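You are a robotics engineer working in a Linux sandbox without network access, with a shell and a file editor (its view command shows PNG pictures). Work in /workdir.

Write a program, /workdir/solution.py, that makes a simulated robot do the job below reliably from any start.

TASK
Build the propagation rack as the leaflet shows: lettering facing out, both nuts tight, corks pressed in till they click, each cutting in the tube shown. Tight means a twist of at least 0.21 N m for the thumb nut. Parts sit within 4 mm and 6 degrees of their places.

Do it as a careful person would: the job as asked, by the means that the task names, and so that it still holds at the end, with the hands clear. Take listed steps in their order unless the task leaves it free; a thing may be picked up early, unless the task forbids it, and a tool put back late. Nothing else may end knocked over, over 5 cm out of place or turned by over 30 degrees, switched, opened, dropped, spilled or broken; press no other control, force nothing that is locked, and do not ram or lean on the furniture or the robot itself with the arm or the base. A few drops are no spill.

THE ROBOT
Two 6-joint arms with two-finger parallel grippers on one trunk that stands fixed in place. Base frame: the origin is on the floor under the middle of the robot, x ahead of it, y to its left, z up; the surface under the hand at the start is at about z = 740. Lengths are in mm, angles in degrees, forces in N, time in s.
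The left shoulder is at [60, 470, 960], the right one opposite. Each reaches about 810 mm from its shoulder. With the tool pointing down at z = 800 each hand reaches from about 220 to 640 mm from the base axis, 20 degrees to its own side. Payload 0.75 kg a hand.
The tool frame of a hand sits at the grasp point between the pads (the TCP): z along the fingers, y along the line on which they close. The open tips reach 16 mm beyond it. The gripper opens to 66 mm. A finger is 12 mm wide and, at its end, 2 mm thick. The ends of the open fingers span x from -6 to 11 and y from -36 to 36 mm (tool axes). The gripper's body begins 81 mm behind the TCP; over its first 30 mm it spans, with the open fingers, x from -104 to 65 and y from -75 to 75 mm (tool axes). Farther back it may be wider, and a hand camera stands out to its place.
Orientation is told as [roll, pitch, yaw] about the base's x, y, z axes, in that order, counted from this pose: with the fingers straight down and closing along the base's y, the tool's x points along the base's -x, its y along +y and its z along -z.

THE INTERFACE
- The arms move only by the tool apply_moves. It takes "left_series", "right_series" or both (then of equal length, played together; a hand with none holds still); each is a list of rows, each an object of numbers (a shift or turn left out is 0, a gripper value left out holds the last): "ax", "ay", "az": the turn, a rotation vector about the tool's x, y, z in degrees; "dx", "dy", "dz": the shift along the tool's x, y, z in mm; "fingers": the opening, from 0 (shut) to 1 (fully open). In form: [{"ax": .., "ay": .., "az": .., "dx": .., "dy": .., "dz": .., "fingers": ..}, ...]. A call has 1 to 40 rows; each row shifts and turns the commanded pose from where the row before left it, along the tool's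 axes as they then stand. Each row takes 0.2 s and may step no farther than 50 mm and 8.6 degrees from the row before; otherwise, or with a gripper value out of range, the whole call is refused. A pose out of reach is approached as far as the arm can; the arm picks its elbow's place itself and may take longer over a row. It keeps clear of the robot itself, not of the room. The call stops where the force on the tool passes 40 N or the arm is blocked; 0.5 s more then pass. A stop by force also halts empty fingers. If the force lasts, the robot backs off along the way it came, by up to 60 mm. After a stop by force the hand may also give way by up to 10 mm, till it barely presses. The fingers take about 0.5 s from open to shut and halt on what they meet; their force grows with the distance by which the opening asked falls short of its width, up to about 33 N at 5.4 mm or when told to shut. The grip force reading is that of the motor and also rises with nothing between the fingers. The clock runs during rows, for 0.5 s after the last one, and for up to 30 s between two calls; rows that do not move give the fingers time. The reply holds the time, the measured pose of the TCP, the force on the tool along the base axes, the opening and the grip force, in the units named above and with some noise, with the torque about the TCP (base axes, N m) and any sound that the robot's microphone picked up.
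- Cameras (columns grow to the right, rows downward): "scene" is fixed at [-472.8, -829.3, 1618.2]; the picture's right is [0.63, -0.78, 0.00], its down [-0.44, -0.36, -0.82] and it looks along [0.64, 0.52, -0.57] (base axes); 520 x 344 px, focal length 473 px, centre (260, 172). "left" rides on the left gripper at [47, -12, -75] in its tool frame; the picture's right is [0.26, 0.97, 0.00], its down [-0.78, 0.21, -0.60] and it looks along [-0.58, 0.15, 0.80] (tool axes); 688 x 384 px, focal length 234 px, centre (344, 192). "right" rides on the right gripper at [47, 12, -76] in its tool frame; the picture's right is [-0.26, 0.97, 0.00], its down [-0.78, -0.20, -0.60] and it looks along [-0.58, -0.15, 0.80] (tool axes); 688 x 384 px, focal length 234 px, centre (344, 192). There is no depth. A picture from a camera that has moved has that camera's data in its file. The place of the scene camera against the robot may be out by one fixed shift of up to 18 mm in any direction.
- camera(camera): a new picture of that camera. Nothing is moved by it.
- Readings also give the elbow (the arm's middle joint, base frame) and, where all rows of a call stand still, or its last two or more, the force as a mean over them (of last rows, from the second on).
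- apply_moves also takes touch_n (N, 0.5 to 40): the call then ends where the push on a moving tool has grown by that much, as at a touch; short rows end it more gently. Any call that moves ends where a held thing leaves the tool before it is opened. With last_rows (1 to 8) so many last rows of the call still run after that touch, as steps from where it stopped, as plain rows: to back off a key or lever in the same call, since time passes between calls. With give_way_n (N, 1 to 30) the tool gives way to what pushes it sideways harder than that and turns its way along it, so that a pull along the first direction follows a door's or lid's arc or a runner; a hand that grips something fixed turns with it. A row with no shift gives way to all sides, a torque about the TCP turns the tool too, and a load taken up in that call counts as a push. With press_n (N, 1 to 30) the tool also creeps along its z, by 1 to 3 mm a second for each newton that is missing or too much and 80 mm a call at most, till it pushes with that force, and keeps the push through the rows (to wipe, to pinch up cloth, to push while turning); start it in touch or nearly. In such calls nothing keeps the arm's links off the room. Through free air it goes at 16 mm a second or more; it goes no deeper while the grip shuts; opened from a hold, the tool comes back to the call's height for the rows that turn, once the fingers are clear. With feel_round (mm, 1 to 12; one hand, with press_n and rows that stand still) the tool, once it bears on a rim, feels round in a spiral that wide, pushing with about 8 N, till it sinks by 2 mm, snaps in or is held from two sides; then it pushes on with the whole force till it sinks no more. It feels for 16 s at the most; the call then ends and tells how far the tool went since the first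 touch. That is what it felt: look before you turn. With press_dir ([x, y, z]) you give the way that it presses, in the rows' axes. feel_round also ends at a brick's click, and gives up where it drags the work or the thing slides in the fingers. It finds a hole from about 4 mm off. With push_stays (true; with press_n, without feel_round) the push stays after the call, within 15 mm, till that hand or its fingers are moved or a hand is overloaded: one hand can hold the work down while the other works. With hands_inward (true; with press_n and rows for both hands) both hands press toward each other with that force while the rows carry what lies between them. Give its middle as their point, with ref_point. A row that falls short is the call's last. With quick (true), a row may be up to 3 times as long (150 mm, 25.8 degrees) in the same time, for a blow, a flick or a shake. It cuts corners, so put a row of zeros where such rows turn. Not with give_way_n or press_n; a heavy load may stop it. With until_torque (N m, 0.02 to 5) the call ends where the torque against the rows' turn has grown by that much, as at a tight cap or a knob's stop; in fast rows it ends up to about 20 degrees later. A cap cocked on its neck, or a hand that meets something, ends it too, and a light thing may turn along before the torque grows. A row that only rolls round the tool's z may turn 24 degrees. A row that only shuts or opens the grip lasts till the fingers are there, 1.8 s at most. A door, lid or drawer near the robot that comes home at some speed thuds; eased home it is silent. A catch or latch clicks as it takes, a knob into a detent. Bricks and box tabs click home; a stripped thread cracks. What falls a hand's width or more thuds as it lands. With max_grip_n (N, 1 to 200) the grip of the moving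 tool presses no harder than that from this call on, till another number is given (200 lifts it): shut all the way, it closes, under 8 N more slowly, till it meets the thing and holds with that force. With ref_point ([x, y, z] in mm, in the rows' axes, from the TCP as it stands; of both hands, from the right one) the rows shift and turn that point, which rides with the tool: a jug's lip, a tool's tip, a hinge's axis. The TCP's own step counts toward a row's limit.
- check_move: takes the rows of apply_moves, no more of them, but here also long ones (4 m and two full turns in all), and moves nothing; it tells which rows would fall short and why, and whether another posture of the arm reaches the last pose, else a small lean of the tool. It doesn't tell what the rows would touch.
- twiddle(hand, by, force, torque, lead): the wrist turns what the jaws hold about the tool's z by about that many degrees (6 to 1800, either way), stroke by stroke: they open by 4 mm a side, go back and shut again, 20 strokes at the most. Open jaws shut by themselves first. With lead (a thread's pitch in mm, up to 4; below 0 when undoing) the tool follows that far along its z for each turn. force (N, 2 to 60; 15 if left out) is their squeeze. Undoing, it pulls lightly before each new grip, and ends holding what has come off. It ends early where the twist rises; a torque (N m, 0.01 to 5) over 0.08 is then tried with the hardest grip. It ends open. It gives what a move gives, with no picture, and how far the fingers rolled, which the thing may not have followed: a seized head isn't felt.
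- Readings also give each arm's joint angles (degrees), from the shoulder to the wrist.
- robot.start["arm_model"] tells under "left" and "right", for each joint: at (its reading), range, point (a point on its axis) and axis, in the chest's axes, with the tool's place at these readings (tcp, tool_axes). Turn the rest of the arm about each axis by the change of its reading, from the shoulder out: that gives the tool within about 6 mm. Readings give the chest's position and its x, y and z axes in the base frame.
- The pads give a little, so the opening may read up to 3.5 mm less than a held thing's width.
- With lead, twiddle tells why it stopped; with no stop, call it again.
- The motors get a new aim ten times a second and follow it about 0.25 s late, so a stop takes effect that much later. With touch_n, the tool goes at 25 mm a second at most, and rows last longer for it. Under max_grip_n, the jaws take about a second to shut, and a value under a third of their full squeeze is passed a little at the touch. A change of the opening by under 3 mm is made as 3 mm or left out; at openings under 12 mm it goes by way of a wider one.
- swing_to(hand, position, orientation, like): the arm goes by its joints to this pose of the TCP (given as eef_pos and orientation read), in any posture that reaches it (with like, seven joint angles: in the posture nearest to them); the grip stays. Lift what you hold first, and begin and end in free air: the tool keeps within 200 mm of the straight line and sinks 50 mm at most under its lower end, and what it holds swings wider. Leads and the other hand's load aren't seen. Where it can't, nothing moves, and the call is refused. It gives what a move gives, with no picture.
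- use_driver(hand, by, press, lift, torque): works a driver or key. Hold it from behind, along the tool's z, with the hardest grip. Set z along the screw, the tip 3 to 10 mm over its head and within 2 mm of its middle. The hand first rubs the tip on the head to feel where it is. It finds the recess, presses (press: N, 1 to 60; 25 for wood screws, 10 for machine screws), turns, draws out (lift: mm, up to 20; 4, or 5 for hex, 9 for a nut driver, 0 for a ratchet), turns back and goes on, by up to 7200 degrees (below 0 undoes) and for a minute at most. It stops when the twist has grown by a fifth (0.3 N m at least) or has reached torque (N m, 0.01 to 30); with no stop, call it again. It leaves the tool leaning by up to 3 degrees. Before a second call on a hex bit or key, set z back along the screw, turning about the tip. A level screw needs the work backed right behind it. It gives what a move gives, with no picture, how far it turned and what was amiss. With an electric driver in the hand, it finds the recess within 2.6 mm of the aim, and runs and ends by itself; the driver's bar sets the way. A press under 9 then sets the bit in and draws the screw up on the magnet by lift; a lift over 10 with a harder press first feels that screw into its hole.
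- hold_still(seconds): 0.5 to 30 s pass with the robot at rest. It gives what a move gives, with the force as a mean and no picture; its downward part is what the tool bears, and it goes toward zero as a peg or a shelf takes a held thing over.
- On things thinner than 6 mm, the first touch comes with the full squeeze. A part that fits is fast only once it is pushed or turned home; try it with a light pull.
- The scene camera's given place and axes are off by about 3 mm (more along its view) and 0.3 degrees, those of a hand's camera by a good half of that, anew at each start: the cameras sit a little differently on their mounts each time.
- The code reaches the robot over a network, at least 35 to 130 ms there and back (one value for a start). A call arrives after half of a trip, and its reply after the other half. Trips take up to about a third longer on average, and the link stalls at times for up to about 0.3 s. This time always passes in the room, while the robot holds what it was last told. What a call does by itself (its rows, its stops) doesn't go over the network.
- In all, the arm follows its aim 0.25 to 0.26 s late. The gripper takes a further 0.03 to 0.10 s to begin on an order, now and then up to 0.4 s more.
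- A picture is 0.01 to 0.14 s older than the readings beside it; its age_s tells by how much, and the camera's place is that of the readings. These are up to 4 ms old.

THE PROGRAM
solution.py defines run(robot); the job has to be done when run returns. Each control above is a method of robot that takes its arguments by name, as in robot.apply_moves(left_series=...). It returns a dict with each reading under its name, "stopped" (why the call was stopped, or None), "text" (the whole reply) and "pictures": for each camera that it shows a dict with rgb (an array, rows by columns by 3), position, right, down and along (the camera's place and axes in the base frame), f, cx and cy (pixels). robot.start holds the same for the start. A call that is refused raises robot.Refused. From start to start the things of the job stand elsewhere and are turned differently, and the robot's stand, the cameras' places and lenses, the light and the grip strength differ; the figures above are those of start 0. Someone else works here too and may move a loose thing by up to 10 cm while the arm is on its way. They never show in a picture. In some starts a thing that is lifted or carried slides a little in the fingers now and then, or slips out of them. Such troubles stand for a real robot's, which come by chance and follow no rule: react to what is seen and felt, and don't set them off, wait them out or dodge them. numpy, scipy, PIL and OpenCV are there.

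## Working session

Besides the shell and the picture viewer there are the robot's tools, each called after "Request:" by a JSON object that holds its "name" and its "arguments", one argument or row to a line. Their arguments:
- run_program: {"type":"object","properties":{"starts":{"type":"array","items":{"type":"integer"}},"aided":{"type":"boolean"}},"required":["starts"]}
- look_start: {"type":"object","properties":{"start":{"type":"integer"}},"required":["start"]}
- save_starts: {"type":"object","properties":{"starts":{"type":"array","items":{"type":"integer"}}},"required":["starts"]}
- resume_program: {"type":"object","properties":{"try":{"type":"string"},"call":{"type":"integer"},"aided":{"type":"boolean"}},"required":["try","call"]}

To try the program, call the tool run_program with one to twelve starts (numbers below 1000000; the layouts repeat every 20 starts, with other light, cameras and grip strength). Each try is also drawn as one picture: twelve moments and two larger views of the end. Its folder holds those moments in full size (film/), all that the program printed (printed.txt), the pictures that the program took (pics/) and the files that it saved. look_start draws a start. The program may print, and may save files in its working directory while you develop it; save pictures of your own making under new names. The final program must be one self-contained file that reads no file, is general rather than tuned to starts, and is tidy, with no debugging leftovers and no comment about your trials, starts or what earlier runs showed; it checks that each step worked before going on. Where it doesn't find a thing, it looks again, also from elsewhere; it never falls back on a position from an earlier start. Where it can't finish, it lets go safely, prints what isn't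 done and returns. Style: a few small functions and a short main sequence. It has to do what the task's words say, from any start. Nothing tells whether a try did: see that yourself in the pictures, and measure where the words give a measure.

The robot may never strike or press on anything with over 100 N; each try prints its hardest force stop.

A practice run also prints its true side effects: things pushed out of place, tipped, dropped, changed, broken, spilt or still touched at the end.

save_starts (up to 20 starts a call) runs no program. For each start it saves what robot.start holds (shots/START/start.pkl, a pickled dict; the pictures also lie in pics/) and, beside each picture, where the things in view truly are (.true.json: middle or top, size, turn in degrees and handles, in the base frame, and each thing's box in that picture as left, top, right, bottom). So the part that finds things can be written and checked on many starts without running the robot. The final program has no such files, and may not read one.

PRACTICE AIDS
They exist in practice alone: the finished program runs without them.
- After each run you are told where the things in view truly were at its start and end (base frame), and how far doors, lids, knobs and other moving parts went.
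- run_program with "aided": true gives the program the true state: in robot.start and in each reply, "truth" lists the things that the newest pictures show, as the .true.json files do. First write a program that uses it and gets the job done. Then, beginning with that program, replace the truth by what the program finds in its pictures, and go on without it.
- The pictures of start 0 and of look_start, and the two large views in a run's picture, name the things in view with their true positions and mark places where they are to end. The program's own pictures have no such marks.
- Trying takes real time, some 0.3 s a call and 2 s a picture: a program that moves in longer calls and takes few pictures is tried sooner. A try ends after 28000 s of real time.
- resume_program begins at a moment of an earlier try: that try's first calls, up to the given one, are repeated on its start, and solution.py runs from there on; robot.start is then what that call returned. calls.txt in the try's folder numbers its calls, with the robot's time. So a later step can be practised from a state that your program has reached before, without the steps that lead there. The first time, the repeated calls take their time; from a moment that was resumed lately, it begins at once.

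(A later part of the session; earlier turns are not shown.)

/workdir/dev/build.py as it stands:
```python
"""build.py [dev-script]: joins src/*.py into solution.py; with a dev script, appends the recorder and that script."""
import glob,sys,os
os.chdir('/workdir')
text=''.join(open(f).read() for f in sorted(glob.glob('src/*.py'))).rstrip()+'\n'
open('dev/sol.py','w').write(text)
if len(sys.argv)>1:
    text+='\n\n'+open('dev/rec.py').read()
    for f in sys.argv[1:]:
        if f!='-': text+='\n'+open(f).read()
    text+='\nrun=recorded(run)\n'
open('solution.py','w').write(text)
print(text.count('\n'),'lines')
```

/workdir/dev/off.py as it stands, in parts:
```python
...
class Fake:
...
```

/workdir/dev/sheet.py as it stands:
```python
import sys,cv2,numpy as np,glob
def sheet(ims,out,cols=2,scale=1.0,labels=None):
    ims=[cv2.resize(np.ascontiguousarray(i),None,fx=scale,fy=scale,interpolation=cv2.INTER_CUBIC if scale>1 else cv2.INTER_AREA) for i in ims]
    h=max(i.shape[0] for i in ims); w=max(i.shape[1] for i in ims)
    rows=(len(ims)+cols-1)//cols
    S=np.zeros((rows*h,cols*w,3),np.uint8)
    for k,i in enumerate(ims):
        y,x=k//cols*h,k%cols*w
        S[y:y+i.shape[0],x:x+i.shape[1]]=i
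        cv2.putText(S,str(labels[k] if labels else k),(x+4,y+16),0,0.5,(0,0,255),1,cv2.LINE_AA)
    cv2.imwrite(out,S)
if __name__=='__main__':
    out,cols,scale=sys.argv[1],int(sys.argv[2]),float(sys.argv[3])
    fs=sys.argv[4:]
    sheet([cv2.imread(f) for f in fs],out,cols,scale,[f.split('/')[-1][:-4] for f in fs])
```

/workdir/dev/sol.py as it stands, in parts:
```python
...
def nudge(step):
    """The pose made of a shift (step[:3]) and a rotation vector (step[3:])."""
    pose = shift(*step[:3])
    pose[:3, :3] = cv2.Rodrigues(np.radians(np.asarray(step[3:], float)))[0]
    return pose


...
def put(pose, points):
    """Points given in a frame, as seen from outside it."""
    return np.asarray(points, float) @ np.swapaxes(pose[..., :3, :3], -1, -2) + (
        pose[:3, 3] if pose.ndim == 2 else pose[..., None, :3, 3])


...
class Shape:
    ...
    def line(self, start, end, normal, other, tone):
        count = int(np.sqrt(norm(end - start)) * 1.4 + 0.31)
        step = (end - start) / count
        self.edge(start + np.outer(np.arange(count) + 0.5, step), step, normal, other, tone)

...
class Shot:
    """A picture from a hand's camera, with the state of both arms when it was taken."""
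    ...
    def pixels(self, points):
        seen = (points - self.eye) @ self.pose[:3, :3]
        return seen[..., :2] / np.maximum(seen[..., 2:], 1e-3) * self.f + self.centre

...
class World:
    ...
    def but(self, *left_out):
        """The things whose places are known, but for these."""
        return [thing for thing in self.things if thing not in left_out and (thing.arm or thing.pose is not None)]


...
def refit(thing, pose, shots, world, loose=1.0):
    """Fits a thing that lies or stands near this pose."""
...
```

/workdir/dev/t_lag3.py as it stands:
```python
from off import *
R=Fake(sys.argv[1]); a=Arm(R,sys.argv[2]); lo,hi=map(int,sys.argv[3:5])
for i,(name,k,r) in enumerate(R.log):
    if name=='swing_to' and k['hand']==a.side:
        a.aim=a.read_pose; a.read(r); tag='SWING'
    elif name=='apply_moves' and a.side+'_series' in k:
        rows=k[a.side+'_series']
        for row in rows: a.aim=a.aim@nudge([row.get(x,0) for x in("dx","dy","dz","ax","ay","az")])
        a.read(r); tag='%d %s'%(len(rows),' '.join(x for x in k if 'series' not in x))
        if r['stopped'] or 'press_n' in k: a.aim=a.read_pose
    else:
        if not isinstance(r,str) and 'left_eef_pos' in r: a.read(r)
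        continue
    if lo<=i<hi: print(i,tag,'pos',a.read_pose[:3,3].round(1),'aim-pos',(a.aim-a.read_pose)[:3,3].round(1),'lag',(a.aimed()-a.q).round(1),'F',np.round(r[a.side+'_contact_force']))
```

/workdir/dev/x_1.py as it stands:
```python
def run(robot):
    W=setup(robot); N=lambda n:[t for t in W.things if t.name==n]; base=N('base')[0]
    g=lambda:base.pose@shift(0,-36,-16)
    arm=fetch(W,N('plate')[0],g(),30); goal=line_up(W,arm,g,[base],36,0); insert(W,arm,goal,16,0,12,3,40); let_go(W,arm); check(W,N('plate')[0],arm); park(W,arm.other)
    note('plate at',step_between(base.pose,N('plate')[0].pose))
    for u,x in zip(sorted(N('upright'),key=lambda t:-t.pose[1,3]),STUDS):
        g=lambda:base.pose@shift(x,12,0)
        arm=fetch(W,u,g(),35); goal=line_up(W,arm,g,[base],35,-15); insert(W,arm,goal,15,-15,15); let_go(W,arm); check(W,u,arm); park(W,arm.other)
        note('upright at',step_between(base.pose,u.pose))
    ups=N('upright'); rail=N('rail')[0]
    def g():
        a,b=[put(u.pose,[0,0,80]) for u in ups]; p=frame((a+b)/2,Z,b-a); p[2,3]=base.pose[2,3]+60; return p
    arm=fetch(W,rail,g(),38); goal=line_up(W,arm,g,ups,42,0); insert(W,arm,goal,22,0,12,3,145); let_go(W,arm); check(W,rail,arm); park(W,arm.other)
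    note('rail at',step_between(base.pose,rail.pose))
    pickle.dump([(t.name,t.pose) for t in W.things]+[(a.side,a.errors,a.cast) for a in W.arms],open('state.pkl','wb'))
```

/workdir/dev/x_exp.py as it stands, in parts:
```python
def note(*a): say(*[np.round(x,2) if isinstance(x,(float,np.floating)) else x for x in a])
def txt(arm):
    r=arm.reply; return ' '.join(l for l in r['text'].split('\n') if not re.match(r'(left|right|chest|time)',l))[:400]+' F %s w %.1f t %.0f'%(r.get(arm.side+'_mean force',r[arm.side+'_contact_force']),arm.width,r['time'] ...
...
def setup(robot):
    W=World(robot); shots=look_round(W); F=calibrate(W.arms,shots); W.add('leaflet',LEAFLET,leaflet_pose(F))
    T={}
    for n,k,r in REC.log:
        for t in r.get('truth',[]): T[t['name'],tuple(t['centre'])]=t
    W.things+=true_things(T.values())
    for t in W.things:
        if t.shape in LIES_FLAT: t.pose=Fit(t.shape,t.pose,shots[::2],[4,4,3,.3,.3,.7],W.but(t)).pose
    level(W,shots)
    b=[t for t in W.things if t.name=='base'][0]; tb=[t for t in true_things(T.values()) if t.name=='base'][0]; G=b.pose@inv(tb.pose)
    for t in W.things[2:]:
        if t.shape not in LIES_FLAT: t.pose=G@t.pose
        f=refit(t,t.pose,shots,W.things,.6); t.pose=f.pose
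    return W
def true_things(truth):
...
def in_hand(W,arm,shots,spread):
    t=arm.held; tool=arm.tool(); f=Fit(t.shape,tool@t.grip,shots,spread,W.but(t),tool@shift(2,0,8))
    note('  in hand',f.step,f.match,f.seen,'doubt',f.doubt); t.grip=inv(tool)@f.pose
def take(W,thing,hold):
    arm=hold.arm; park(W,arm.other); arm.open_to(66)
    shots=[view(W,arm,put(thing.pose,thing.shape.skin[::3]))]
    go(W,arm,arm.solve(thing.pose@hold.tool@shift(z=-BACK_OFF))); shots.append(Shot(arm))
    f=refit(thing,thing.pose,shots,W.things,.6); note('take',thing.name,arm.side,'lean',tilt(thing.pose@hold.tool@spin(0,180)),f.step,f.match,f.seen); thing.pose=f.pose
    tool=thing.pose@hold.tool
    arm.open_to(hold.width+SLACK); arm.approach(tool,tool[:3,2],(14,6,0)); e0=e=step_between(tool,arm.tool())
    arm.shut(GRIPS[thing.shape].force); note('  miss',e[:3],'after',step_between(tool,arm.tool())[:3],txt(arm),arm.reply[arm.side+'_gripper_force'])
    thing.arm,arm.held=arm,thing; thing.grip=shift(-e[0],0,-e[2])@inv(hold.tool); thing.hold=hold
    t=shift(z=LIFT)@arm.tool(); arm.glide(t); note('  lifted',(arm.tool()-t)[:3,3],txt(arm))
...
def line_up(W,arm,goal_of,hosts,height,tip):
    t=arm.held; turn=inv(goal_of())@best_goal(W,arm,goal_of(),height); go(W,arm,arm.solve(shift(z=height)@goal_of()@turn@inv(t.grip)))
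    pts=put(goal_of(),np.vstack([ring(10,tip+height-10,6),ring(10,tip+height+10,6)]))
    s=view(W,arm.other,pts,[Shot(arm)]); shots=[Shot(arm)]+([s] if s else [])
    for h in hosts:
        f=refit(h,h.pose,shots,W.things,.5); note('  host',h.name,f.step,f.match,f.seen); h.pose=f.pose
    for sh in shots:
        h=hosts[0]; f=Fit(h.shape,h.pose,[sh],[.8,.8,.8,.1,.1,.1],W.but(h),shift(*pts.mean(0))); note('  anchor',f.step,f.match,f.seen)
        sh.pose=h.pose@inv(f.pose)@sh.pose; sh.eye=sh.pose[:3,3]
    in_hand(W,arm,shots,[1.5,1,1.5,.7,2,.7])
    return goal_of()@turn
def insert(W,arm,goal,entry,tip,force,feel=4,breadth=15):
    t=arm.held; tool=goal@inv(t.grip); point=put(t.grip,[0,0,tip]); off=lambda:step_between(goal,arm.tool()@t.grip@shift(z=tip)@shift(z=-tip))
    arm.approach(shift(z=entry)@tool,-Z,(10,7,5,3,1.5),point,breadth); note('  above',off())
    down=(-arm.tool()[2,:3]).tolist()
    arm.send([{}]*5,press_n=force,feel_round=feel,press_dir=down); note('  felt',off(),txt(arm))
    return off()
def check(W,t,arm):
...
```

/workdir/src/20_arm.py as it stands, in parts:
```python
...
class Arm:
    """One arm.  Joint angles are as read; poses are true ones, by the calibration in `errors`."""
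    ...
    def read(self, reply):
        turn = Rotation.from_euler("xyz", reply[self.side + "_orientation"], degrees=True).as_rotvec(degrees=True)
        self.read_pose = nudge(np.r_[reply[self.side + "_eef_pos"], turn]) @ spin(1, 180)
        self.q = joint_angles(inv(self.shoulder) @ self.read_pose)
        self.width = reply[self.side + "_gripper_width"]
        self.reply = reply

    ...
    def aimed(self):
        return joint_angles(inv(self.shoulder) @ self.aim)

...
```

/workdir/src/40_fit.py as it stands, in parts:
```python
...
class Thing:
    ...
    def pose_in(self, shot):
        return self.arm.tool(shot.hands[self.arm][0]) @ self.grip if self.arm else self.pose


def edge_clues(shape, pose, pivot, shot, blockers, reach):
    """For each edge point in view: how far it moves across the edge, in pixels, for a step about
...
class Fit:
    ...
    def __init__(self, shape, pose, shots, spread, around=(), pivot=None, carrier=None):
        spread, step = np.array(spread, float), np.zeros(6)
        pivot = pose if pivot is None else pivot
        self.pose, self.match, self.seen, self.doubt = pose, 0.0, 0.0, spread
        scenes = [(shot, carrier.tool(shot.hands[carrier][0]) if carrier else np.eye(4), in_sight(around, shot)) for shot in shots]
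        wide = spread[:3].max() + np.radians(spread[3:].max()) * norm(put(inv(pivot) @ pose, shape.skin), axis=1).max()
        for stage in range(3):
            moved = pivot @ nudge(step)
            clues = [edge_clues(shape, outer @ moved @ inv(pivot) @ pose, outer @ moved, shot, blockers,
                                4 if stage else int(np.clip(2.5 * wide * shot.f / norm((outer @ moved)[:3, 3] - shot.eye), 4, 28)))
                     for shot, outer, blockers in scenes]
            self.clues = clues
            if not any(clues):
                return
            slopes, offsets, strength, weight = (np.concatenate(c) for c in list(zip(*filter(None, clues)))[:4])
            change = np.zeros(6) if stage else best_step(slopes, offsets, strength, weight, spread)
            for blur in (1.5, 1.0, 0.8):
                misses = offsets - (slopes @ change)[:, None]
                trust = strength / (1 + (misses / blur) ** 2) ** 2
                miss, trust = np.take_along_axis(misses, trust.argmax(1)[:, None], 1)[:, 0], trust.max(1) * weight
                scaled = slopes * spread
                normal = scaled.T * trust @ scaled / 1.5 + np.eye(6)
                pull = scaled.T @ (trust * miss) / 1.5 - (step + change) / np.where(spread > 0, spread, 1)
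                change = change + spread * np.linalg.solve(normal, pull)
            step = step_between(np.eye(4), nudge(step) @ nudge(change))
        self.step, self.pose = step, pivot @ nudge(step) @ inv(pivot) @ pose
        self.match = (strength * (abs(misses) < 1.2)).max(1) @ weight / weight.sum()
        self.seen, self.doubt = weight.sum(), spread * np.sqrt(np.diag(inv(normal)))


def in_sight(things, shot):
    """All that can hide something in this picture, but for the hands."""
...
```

```bash
cd /workdir/dev; python3 t_lag3.py ../runs/014_start0 left 55 68 | sed 's/  */ /g; s/\[ /[/g'; cat ../runs/014_start7/out.txt | sed 's/  */ /g; s/\[ /[/g' | head -75
```

```text
55 2 pos [288.8 401.1 1071.8] aim-pos [0.3 -0. 3.3] lag [-0.1 -0.6 -0.2 0.1 -0.2 0.1] F [0. -1. 0.]
56 11 pos [298.3 247.4 854.3] aim-pos [0.1 -1.4 1.1] lag [-0.1 -0.3 0.1 -0.1 -0.3 -0.1] F [1. 1. 3.]
58 24 pos [294.4 284.4 834.8] aim-pos [1.6 1.5 -1. ] lag [0.5 0.3 0. -0.6 -0.1 1. ] F [1. -2. 4.]
60 2 pos [293.2 284.8 833.8] aim-pos [2.8 1.1 0. ] lag [0.4 0.2 -0.2 -0.1 -0.1 0.3] F [2. -1. 3.]
61 6 pos [299.3 268.5 807.3] aim-pos [0.9 -4.7 -2.7] lag [-1.2 0.8 -0.6 -0.1 -0.9 -0.2] F [-9. 13. 23.]
62 5 pos [302.1 266.4 807.7] aim-pos [0. 0. 0.] lag [0. 0. 0. 0. 0. 0.] F [1. 1. 7.]
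63 7 pos [305. 261.6 807.8] aim-pos [0. 0. 0.] lag [0. 0. 0. 0. 0. 0.] F [0. 2. 6.]
64 3 max_grip_n pos [304.8 262. 807.6] aim-pos [0.2 -0.4 0.2] lag [0.1 0. -0. -0.4 0.1 0.2] F [-2. 1. 2.]
65 8 pos [309.3 258.3 862. ] aim-pos [4.3 -3.6 7.9] lag [-0. -0.7 -0.9 0. 0.6 -0.3] F [-0. 1. -6.]
66 SWING pos [309.1 258.8 860.8] aim-pos [0.2 -0.5 1.2] lag [-0.1 -0.2 0.1 -0.3 -0.1 0. ] F [-0. 0. 3.]
67 21 pos [365.1 -96.5 847.1] aim-pos [1.7 -6.4 14.9] lag [-0.2 -0.6 -1.3 0.2 0.2 -0.5] F [-9. 13. 1.]
take plate left lean 15.3 [-0.2 0.03 -0.35 0.46 -0.02 -0.18] 0.84 97.16
 stop 14 [1.86 -1.56 1.23] -0.02
 stop 6 [-0.18 -0.83 -0.11] 0.37
 stop 0 [-0.13 1.03 0.31] -0.11
 miss [0.92 -0.13 -0.57] after [0.73 -0.54 -0.02] F [-0.55, 1.66, 4.23] w 3.7 t 101 33.1
 lifted [2.41 -1.48 -0.42] F [-1.2, 0.6, -6.7] w 3.7 t 103
 host base [-0.51 -0.33 0.09 -0.11 -0.04 0. ] 0.79 269.05
 anchor [0.06 -0.06 -0.38 -0. 0.01 0. ] 0.77 103.83
 anchor [-0.12 0.06 0.16 0.02 -0. -0.01] 0.79 165.22
 in hand [-1.37 -0.3 -1.63 -0.34 0.06 0.09] 0.92 131.06 doubt [0.13 0.15 0.25 0.23 0.3 0.24]
 stop 10 [-0.8 -1.69 -1.19] 0.19
 stop 7 [0.33 0.19 -2.2 ] 0.18
 stop 5 [0.34 0.46 -0.5 ] 0.08
 stop 3 [-0.56 1.24 -0.67] -0.06
 stop 1.5 [-1.19 1.98 -1.15] -0.0
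 above [-1.95 -1.34 16.34 -0.46 0.64 0.01]
 felt [0.64 0.06 0.13 0.81 -1.8 -1.02] the left tool went since the first touch: [-1.0, 1.1, -0.5] F [-2.46, 1.72, 9.74] w 3.7 t 136
 check [-0.06 1.74 0.29 -2.11 1.44 1.1 ] 0.84 108.06
plate at [0.07 -34.98 -15.56 -1.31 -0.35 0.06]
take upright left lean 0.24 [0.58 0.28 -0.31 -0.09 -0.57 0.27] 0.81 137.23
 stop 14 [1.5 -1.22 1.6 ] 0.18
 stop 6 [-0.93 -0.17 -0.55] 0.18
 stop 0 [-0.55 0.07 -0.24] 0.18
 miss [0.07 -0.55 0.25] after [0.07 -0.15 0.46] F [1.81, -1.34, 5.26] w 42.9 t 162 33.4
 lifted [0.03 0.36 -0.69] F [-1.4, 0.1, -6.1] w 42.9 t 164
 host base [0.28 0.5 -0.26 0.08 0.2 0.04] 0.76 399.59
 anchor [-0.32 -0.07 -0.52 -0.01 0.01 -0.01] 0.75 189.62
 anchor [-0.1 -0.13 0.38 -0.03 -0.02 -0.01] 0.81 198.1
 in hand [0.08 1.17 -0.9 -0.08 -0.16 0.02] 0.79 215.95 doubt [0.14 0.08 0.22 0.17 0.18 0.37]
 stop 10 [0.3 -0.07 -0.12] 0.13
 stop 7 [0.48 -0.13 -0.41] 0.03
 stop 5 [-0.47 0.7 -0.3 ] 0.03
 stop 3 [-1.42 1.58 -2.06] 0.03
 stop 1.5 [-1.93 1.91 -1.94] 0.03
 above [-1.81 -1.96 14.54 -0.37 0.32 -0.03]
 felt [1.61 1.34 -0.5 -0.06 0.72 -0.13] the left tool went since the first touch: [2.6, -3.5, -14.8] stopped in row 5 (left hand): it sank and bears again, or is held from two sides; the commanded pose is now the measured one F [-5.13, 6.33, 9.35] w 42.9 t 184
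 check [-1.59 -0.89 0.42 0.24 -1.45 0.21] 0.78 186.35
upright at [-144.23 12.58 -0.06 0.19 -0.73 0.08]
take upright left lean 0.26 [0.42 0.42 -0.67 -0.03 -0.21 -0.32] 0.87 142.83
 stop 14 [0.14 -1.79 0.54] 0.01
 stop 6 [-0.09 0.39 -0.52] 0.21
 stop 0 [-0.61 0.75 0.1 ] 0.11
 miss [0.75 -0.6 -0.1 ] after [0.85 -0.5 -0. ] F [0.63, -0.73, 4.84] w 42.9 t 207 32.6
 lifted [0.4 -0.3 -1.48] F [0.4, 0.6, -5.0] w 42.9 t 209
relay [266.32 103.36 755. ]
 in hand [-0.25 0.51 0.06 0.11 -0.33 0.06] 0.84 127.72 doubt [0.23 0.09 0.37 0.18 0.21 0.35]
 stop 10 [0.96 0.76 1.01] -0.25
 stop 4 [0.24 -1.02 -0.1 ] -0.05
 stop -1.5 [-0.68 0.49 0.44] 0.05
 down [0.36 -0.75 1.06 0.36 -0.11 0.05]
take upright right lean 14.89 [-0.06 -0.07 1.94 -0. 0.51 0.06] 0.88 252.01
 stop 14 [1.96 0.92 1.98] 0.3
 stop 6 [0.53 -0.47 0.55] 0.21
 stop 0 [-0.78 -0.42 -0.18] -0.07
 miss [0.58 0.69 0.03] after [-1.88 1.65 0.4 ] F [-3.29, -8.95, 1.42] w 42.9 t 241 32.9
 lifted [0.72 0.48 1.11] F [0.9, -0.5, -4.6] w 42.9 t 244
 host base [-0.06 -0.04 -0.22 0.1 0.03 -0.06] 0.73 195.49
 anchor [0.23 -0.2 0.38 -0. 0. 0. ] 0.71 45.82
 anchor [-0.07 0.14 -0.01 0. -0.01 -0.02] 0.76 149.72
 in hand [0.1 -2.04 1.43 1.83 0.17 -0.12] 0.86 227.22 doubt [0.13 0.09 0.19 0.22 0.19 0.33]
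 stop 10 [1.31 -0.06 2.72] 0.11
 stop 7 [0.05 0.41 1.23] 0.11
 stop 5 [-0.27 0.09 0.13] 0.11
 stop 3 [-0.4 0.38 -0.36] 0.01
 stop 1.5 [-0.42 0.14 0.03] 0.04
 above [0.22 0.43 16.53 0.08 0.04 -0.04]
 felt [-1.89 -1.01 13.94 0.26 1.23 -0.8 ] the right tool went since the first touch: [1.0, -1.6, -0.4] F [-2.27, -2.27, 10.13] w 42.9 t 285
 check [-0.42 0.2 0.82 0.12 0.46 0.46] 0.16 235.09
upright at [147.52 12.74 14.78 -2.63 0.6 179.64]
take rail right lean 0.15 [-0.06 0.01 1. -0.03 0.03 0.26] 0.91 298.73
 stop 14 [1.05 1.1 0.63] -0.11
 stop 6 [-0.16 -0.92 -0.6 ] -0.0
 stop 0 [-0.76 -1.71 -1.41] -0.09
 miss [1.62 0.93 1.4 ] after [1.23 1.99 1.38] F [1.75, 2.12, 6.77] w 43.1 t 314 32.5
 lifted [1.43 1.66 -0.04] F [1.2, 3.8, -5.4] w 43.1 t 316
```

```bash
cd /workdir/dev; cat > t_lag3.py <<'E'
from off import *
R=Fake(sys.argv[1]); a=Arm(R,sys.argv[2]); lo,hi=map(int,sys.argv[3:5])
for i,(name,k,r) in enumerate(R.log):
    a0=a.aimed(); q0=a.q
    if name=='swing_to' and k['hand']==a.side:
        a.aim=a.read_pose; a.read(r); tag='SWING'
    elif name=='apply_moves' and a.side+'_series' in k:
        rows=k[a.side+'_series']
        for row in rows: a.aim=a.aim@nudge([row.get(x,0) for x in("dx","dy","dz","ax","ay","az")])
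        a.read(r); tag='%d %s'%(len(rows),' '.join(x[:5] for x in k if 'series' not in x))
        if r['stopped'] or 'press_n' in k: a.aim=a.read_pose
    else:
        if not isinstance(r,str) and 'left_eef_pos' in r: a.read(r)
        continue
    if lo<=i<hi and (len(sys.argv)<6 or tag[0] in '23' and tag[1]==' '): print(i,tag,'daim',(a.aimed()-a0).round(2)[:5],'dq',(a.q-q0).round(2)[:5],'lag',(a.aimed()-a.q).round(2)[:5],'F',np.round(r[a.side+'_contact_force']))
E
python3 t_lag3.py ../runs/014_start7 left 66 108 s| sed 's/  */ /g; s/\[ /[/g'
```

```text
70 3 daim [0.81 0.8 1.75 -0.91 -1.58] dq [0.17 0.63 0.85 -0.69 -1.19] lag [0.42 -0.79 0.29 -0.17 -0.7 ] F [1. -3. 3.]
71 2 daim [0. 0.14 0.08 0.35 -0.04] dq [0.05 -0.08 0.95 0.3 -1. ] lag [0.37 -0.57 -0.58 -0.12 0.27] F [3. -4. 1.]
72 2 daim [-0. 0.02 0.01 -0.08 -0.03] dq [-0.02 0.03 -0.02 0.1 0.05] lag [0.39 -0.58 -0.55 -0.31 0.19] F [2. -2. 1.]
73 2 daim [-0. 0.14 0.06 -0.14 -0.23] dq [0.13 0.3 -0.16 -0.43 0.3 ] lag [0.27 -0.73 -0.33 -0.01 -0.34] F [-4. 5. 2.]
74 2 daim [-0. 0.1 0.03 -0.09 -0.39] dq [0.01 0.2 -0.02 -0.05 0.11] lag [0.26 -0.83 -0.27 -0.05 -0.84] F [-9. 14. 2.]
76 2 daim [0. 0. 0. 0. 0.] dq [0.02 -0.09 0.18 -0.5 -0.4 ] lag [-0.02 0.09 -0.18 0.5 0.4 ] F [3. -4. 0.]
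78 2 daim [0. 0. 0. 0. 0.] dq [0.03 -0.08 0.09 0.07 0.66] lag [-1.23 0.3 -6.26 1.81 4.63] F [0. -3. -4.]
82 2 daim [0. 0. 0. 0. 0.] dq [0.03 -0.05 0.07 -0.11 -0.09] lag [-1.29 0.44 -6.26 1.8 4.62] F [3. -5. -2.]
88 2 daim [0. 0. 0. 0. 0.] dq [0.02 0.32 0.02 -0.04 0.51] lag [0.17 -0.84 -0.13 -0.02 -0.12] F [-5. 1. 1.]
90 3 daim [-0.01 1.05 0.39 0.15 -1.02] dq [-0.02 0.99 0.71 0.03 -1.25] lag [0.24 -0.34 -0.04 -0.01 -0.3 ] F [0. -1. 2.]
91 2 daim [-0. 0.65 0.2 0.15 -1.03] dq [0.03 0.65 0.23 0.04 -0.97] lag [0.21 -0.34 -0.07 0.09 -0.36] F [0. 0. 4.]
92 3 max_g daim [0. 0. 0. 0. 0.] dq [0.03 -0.04 0.11 -0.02 -0.3 ] lag [0.18 -0.31 -0.18 0.11 -0.05] F [1. -2. 7.]
99 3 daim [-0.76 0.94 1.35 0.36 -1.1 ] dq [-0.26 0.5 1.19 0.31 -1.69] lag [-0.24 -0.05 -0.93 0.08 0.64] F [3. -2. 3.]
100 2 daim [-0. 0.22 0.18 -0.03 -0.36] dq [0.01 0.43 -0.12 0. -0.16] lag [-0.25 -0.25 -0.63 0.05 0.45] F [1. 0. 2.]
101 2 daim [-0. 0.13 0.1 -0.05 -0.16] dq [0.02 0.1 0.21 -0.07 -0.09] lag [-0.27 -0.22 -0.74 0.07 0.38] F [2. -1. 3.]
102 2 daim [-0. 0.14 0.1 -0.02 -0.38] dq [-0.01 0.44 -0.05 0. 0.03] lag [-0.26 -0.52 -0.59 0.05 -0.03] F [-2. 4. 2.]
103 2 daim [-0. -0.01 -0.02 -0. -0.34] dq [-0.02 0.13 0.05 0. -0.03] lag [-0.24 -0.66 -0.66 0.04 -0.33] F [-8. 10. 0.]
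105 2 daim [0. 0. 0. 0. 0.] dq [0.01 -0.11 0.31 -0.39 -0.7 ] lag [-0.01 0.11 -0.31 0.39 0.7 ] F [4. -5. -0.]
107 2 daim [0. 0. 0. 0. 0.] dq [0.04 -0.02 -0.15 0.07 0.1 ] lag [-0.1 -0.55 -1.25 0.38 0.75] F [2. -3. -4.]
```

```bash
cd /workdir && cat >> dev/rec.py <<'E'
def overlay(shot,things,at,mm,px=330):
    r=min(mm*shot.f/norm(at-shot.eye)*1.2,340); s=px/2/r; x,y=shot.pixels(at)
    M=np.array([[s,0,px/2-s*x],[0,s,px/2-s*y]]); im=cv2.warpAffine(shot.rgb[:,:,::-1].copy(),M,(px,px),flags=cv2.INTER_CUBIC)
    im=(255*(im/max(np.percentile(im,99),1)).clip(0,1)**.65).astype('u1')
    for t in things:
        p=t.pose_in(shot); c=edge_clues(t.shape,p,p,shot,in_sight([o for o in things if o is not t],shot),3)
        if c:
            for u,a in zip(c[4],c[5]):
                u=M@np.r_[u,1]; a=a[::-1]*[1,-1]*2
                if abs(u).max()<999: cv2.line(im,tuple(((u-a)*16).astype(int)),tuple(((u+a)*16).astype(int)),(255,255,0) if t.arm else (255,0,255),1,cv2.LINE_AA,4)
    return im[::-1,::-1]
SNAPS=[0]
def snap(tag,shots,things,at,mm=40):
    SNAPS[0]+=1; os.makedirs('snap',exist_ok=True)
    cv2.imwrite('snap/%03d_%s.png'%(SNAPS[0],tag.replace(' ','_')),np.hstack([overlay(s,things,at,mm) for s in shots]))
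E
python3 - <<'E'
p='dev/x_exp.py'; s=open(p).read()
s=s.replace("    in_hand(W,arm,shots,[1.5,1,1.5,.7,2,.7])\n","    in_hand(W,arm,shots,[1.5,1,1.5,.7,2,.7]); snap('up_'+t.name,shots,W.but(),pts.mean(0))\n")
s=s.replace("; thing.pose=f.pose\n    tool=","; thing.pose=f.pose; snap('take_'+thing.name,shots,W.but(),put(thing.pose,thing.shape.skin.mean(0)),50)\n    tool=")
s=s.replace("f=refit(t,t.pose,shots,W.things,.6); t.pose=f.pose\n    return W","f=refit(t,t.pose,shots,W.things,1.3); t.pose=refit(t,f.pose,shots,W.things,.6).pose\n    return W")
s=s.replace("note('  felt',off(),txt(arm))\n","note('  felt',off(),txt(arm)); shots=[Shot(arm),Shot(arm.other)]; snap('felt_'+t.name,shots,W.but(),put(goal,[0,0,tip+entry]))\n")
open(p,'w').write(s)
p='src/40_fit.py'; s=open(p).read()
s=s.replace("self.pose, self.match, self.seen, self.doubt = pose, 0.0, 0.0, spread","self.pose, self.step, self.match, self.seen, self.doubt = pose, step, 0.0, 0.0, spread").replace("            self.clues = clues\n","")
open(p,'w').write(s)
E
python3 dev/build.py dev/x_exp.py dev/x_1.py
```

```text
1309 lines
```

Request:
{"name": "run_program", "arguments": {
  "starts": [0,7],
  "aided": true
}}

```text
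start 0: the program ran to its end; ended at 338 s after 173 calls; force stops 1, the hardest at 40 N; side effects: none; picture: runs/015_start0/film.png
truly, at the start (base frame, mm): rack base middle [401.0, -90.0, 753.0], turned -86.0 degrees; rack rail middle [258.0, -56.0, 746.0], turned -96.0 degrees; name plate middle [285.0, 255.0, 770.0], turned -90.0 degrees; rack upright middle [445.0, 305.0, 798.0], turned -90.0 degrees; rack upright middle [445.0, 205.0, 798.0], turned -90.0 degrees; rooting tube middle [306.0, -325.0, 804.0], turned -90.0 degrees; green cutting middle [426.0, -437.0, 845.0], turned -90.0 degrees; rooting tube middle [306.0, -381.0, 804.0], turned -90.0 degrees; pink cutting middle [425.0, -325.0, 845.0], turned -90.0 degrees; rooting tube middle [306.0, -437.0, 804.0], turned -90.0 degrees; white cutting middle [426.0, -493.0, 845.0], turned -90.0 degrees; rooting tube middle [307.0, -493.0, 804.0], turned -90.0 degrees; purple cutting middle [425.0, -381.0, 845.0], turned -90.0 degrees; thumb nut middle [388.0, 263.0, 757.0], turned -88.0 degrees; thumb nut middle [268.0, 181.0, 757.0], turned -69.0 degrees; bored cork middle [335.0, 336.0, 760.0], turned -90.0 degrees
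truly, at the end (base frame, mm): rack base middle [402.0, -90.0, 753.0], turned -86.0 degrees; rack rail middle [258.0, -56.0, 746.0], turned -96.0 degrees; name plate middle [366.0, -93.0, 772.0], turned -86.0 degrees; rack upright middle [404.0, 55.0, 800.0], turned -86.0 degrees; rack upright middle [410.0, -228.0, 809.0], turned 93.0 degrees; rooting tube middle [305.0, -325.0, 804.0], turned -89.0 degrees; green cutting middle [425.0, -438.0, 845.0], turned -90.0 degrees; rooting tube middle [305.0, -381.0, 804.0], turned -89.0 degrees; pink cutting middle [346.0, -333.0, 845.0], turned 101.0 degrees; rooting tube middle [306.0, -438.0, 804.0], turned -89.0 degrees; white cutting middle [426.0, -495.0, 845.0], turned -91.0 degrees; rooting tube middle [306.0, -494.0, 804.0], turned -89.0 degrees; purple cutting middle [425.0, -382.0, 845.0], turned -90.0 degrees; thumb nut middle [388.0, 263.0, 757.0], turned -88.0 degrees; thumb nut middle [268.0, 181.0, 757.0], turned -69.0 degrees; bored cork middle [335.0, 336.0, 760.0], turned -90.0 degrees
p('take_'+thing.name,shots,W.but(),put(thing.pose,thing.shape.skin.mean(0)),50)
  File "solution.py", line 919, in refit
    return Fit(shape, pose, clear_views(shots, put(pose, shape.skin[::3]), 7), spread,
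                            ~~~~~~~~~~~^^^^^^^^^^^^^^^^^^^^^^^^^^^^^^^^^^^^^^
  File "solution.py", line 907, in clear_views
    return sorted(shots, key=worth, reverse=True)[:count]
           ~~~~~~^^^^^^^^^^^^^^^^^^^^^^^^^^^^^^^^
  File "solution.py", line 903, in worth
    pixels = shot.pixels(points)
             ^^^^^^^^^^^
AttributeError: 'NoneType' object has no attribute 'pixels'

start 7: the program ran to its end; ended at 294 s after 165 calls; force stops 0; side effects: none; picture: runs/015_start7/film.png
truly, at the start (base frame, mm): rack base middle [397.0, -58.0, 753.0], turned -93.0 degrees; rack rail middle [271.0, -88.0, 746.0], turned -85.0 degrees; name plate middle [285.0, 255.0, 770.0], turned -90.0 degrees; rack upright middle [445.0, 305.0, 798.0], turned -90.0 degrees; rack upright middle [445.0, 205.0, 798.0], turned -90.0 degrees; rooting tube middle [279.0, -320.0, 804.0], turned -88.0 degrees; green cutting middle [403.0, -427.0, 845.0], turned -88.0 degrees; rooting tube middle [281.0, -376.0, 804.0], turned -88.0 degrees; pink cutting middle [399.0, -315.0, 845.0], turned -88.0 degrees; rooting tube middle [283.0, -432.0, 804.0], turned -88.0 degrees; white cutting middle [405.0, -483.0, 845.0], turned -88.0 degrees; rooting tube middle [286.0, -488.0, 804.0], turned -88.0 degrees; purple cutting middle [401.0, -371.0, 845.0], turned -88.0 degrees; thumb nut middle [380.0, 262.0, 757.0], turned 93.0 degrees; thumb nut middle [393.0, 182.0, 757.0], turned -102.0 degrees; bored cork middle [335.0, 336.0, 760.0], turned -90.0 degrees
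truly, at the end (base frame, mm): rack base middle [397.0, -58.0, 753.0], turned -93.0 degrees; rack rail middle [271.0, -88.0, 746.0], turned -85.0 degrees; name plate middle [361.0, -56.0, 772.0], turned -93.0 degrees; rack upright middle [416.0, 86.0, 800.0], turned -93.0 degrees; rack upright middle [402.0, -204.0, 800.0], turned 87.0 degrees; rooting tube middle [279.0, -320.0, 804.0], turned -88.0 degrees; green cutting middle [403.0, -427.0, 845.0], turned -88.0 degrees; rooting tube middle [281.0, -376.0, 804.0], turned -88.0 degrees; pink cutting middle [399.0, -315.0, 845.0], turned -88.0 degrees; rooting tube middle [283.0, -432.0, 804.0], turned -88.0 degrees; white cutting middle [405.0, -483.0, 845.0], turned -88.0 degrees; rooting tube middle [286.0, -488.0, 804.0], turned -88.0 degrees; purple cutting middle [401.0, -371.0, 845.0], turned -88.0 degrees; thumb nut middle [380.0, 262.0, 757.0], turned 94.0 degrees; thumb nut middle [393.0, 182.0, 757.0], turned -101.0 degrees; bored cork middle [335.0, 336.0, 760.0], turned -90.0 degrees
         ~~~~~~~~~^^^^^^^^^^^^^
  File "solution.py", line 389, in send
    self.read(self.robot.apply_moves(**{self.side + "_series": rows[first:first + 40]}, **options))
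              ~~~~~~~~~~~~~~~~~~~~~~^^^^^^^^^^^^^^^^^^^^^^^^^^^^^^^^^^^^^^^^^^^^^^^^^^^^^^^^^^^^^^
  File "solution.py", line 1180, in call
    try: r=f(**k)
           ~^^^^^
    return self._answer()
           ~~~~~~~~~~~~^^
Refused: row 1 steps farther than a row can; nothing moved
```

```bash
cd /workdir && for s in 0 7; do grep -E "take|hand|above|felt| at |Error" runs/015_start$s/out.txt | sed 's/  */ /g; s/\[ /[/g; s/doubt.*//; s/stopped in.*one/SANK/'; done; python3 dev/sheet.py v/a.png 2 1 $(ls runs/015_start7/snap/* | grep -v take)
```

```text
take plate left lean 30.21 [0.21 0.16 0.19 0.05 0.35 0.03] 0.85 100.51
 in hand [-0.07 1.27 -1.72 0.38 0.61 -0.72] 0.8 137.44 
 above [-0.47 -0.15 16.6 0.12 0.05 -0.06]
 felt [1.81 0.08 -0.51 0.65 -1.52 1.12] the left tool went since the first touch: [0.0, -0.6, -1.5] F [-0.84, 2.44, 10.1] w 3.8 t 145
plate at [1.16 -35.63 -17.56 1.06 -1. 0.72]
take upright left lean 0.52 [0.81 0.6 -0.18 -0.26 -0.64 0.14] 0.84 140.22
 in hand [-0.7 1.02 -0.54 -0.1 -0.29 -0.04] 0.66 240.16 
 above [-0.28 0.43 17.11 0.21 0.17 -0.02]
 felt [2.61 0.46 -1.03 -0.22 -0.75 0.11] the left tool went since the first touch: [0.5, -0.1, -0.1] F [-2.15, 0.95, 10.01] w 42.8 t 210
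upright at [-144.49 11.08 -0.18 0.42 -0.83 1.12]
take upright left lean 14.3 [-0.1 0.27 -0.09 -0.01 -0.19 -0.16] 0.84 159.15
 in hand [-0.63 0.36 0.44 0.31 -0.41 0.08] 0.81 126.05 
take upright right lean 14.71 [-0.69 0.74 1.99 -0.09 -0.25 -0.02] 0.62 255.69
 in hand [2.18 1.11 1.35 -0.63 -0.57 0.41] 0.76 246.02 
 above [-0.6 -0.84 17.65 -0.39 0.15 0.46]
 felt [-0.92 -2.6 14.36 -1.23 -0.06 -0.16] the right tool went since the first touch: [0.1, -1.0, -0.3] F [-1.01, -0.46, 10.07] w 42.8 t 322
upright at [145.35 14.51 13.08 0.63 -2.93 177.82]
 c,a,p,b=plan(W,thing,goal,lift); take(W,thing,a); arm=a.arm
 File "solution.py", line 1256, in take
 f=refit(thing,thing.pose,shots,W.things,.6); note('take',thing.name,arm.side,'lean',tilt(thing.pose@hold.tool@spin(0,180)),f.step,f.match,f.seen); thing.pose=f.pose; snap('take_'+thing.name,shots,W.but(),put(thing.pose,thing.shape.skin.mean(0)),50)
AttributeError: 'NoneType' object has no attribute 'pixels'
take plate left lean 15.03 [0.4 -0.11 0.65 0.2 0.01 0.24] 0.87 94.01
 in hand [-0.38 -0.25 -1.36 -0.37 -0.17 0.12] 0.88 131.2 
 above [1.02 1.3 17.18 0.28 0.02 0.05]
 felt [1.73 0.1 0.57 1.11 -1.9 0.31] the left tool went since the first touch: [-2.4, 1.8, -16.3] SANK F [1.51, -3.63, 8.54] w 3.7 t 126
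plate at [0.79 -35.38 -15.91 1.04 -0.43 -0.24]
take upright left lean 0.28 [0.61 0.12 0.08 -0.15 -0.73 0.16] 0.81 139.92
 in hand [-0.29 1.02 -0.88 -0.03 0.11 -0.08] 0.78 222.38 
 above [1.47 -0.99 16.17 -0.32 -0.42 0.22]
 felt [2.06 1.39 -0.25 0.26 -0.84 -0.17] the left tool went since the first touch: [-0.2, -0.3, -0.1] F [-1.74, 1.58, 9.92] w 42.9 t 187
upright at [-144.12 12.53 -0.16 0.49 -0.58 0.01]
take upright left lean 14.99 [-0.27 -0.13 0.57 0.04 -0.28 -0.39] 0.82 158.3
 in hand [-0.86 -0.45 -0.02 -0.07 0.12 -0.02] 0.59 118.23 
take upright right lean 15.06 [-1.13 -0.17 0.67 -0.19 -0.37 0.21] 0.84 184.05
 in hand [1.53 1.84 0.44 -0.21 -0. 0.26] 0.75 203.52 
 above [0.72 0.16 16.96 -0.14 0.18 -0.35]
 felt [-4.68 -0.01 0.17 -0.88 -0.35 -0.34] the right tool went since the first touch: [-1.0, -6.0, -14.6] SANK F [-0.35, 0.66, 9.94] w 42.9 t 288
```

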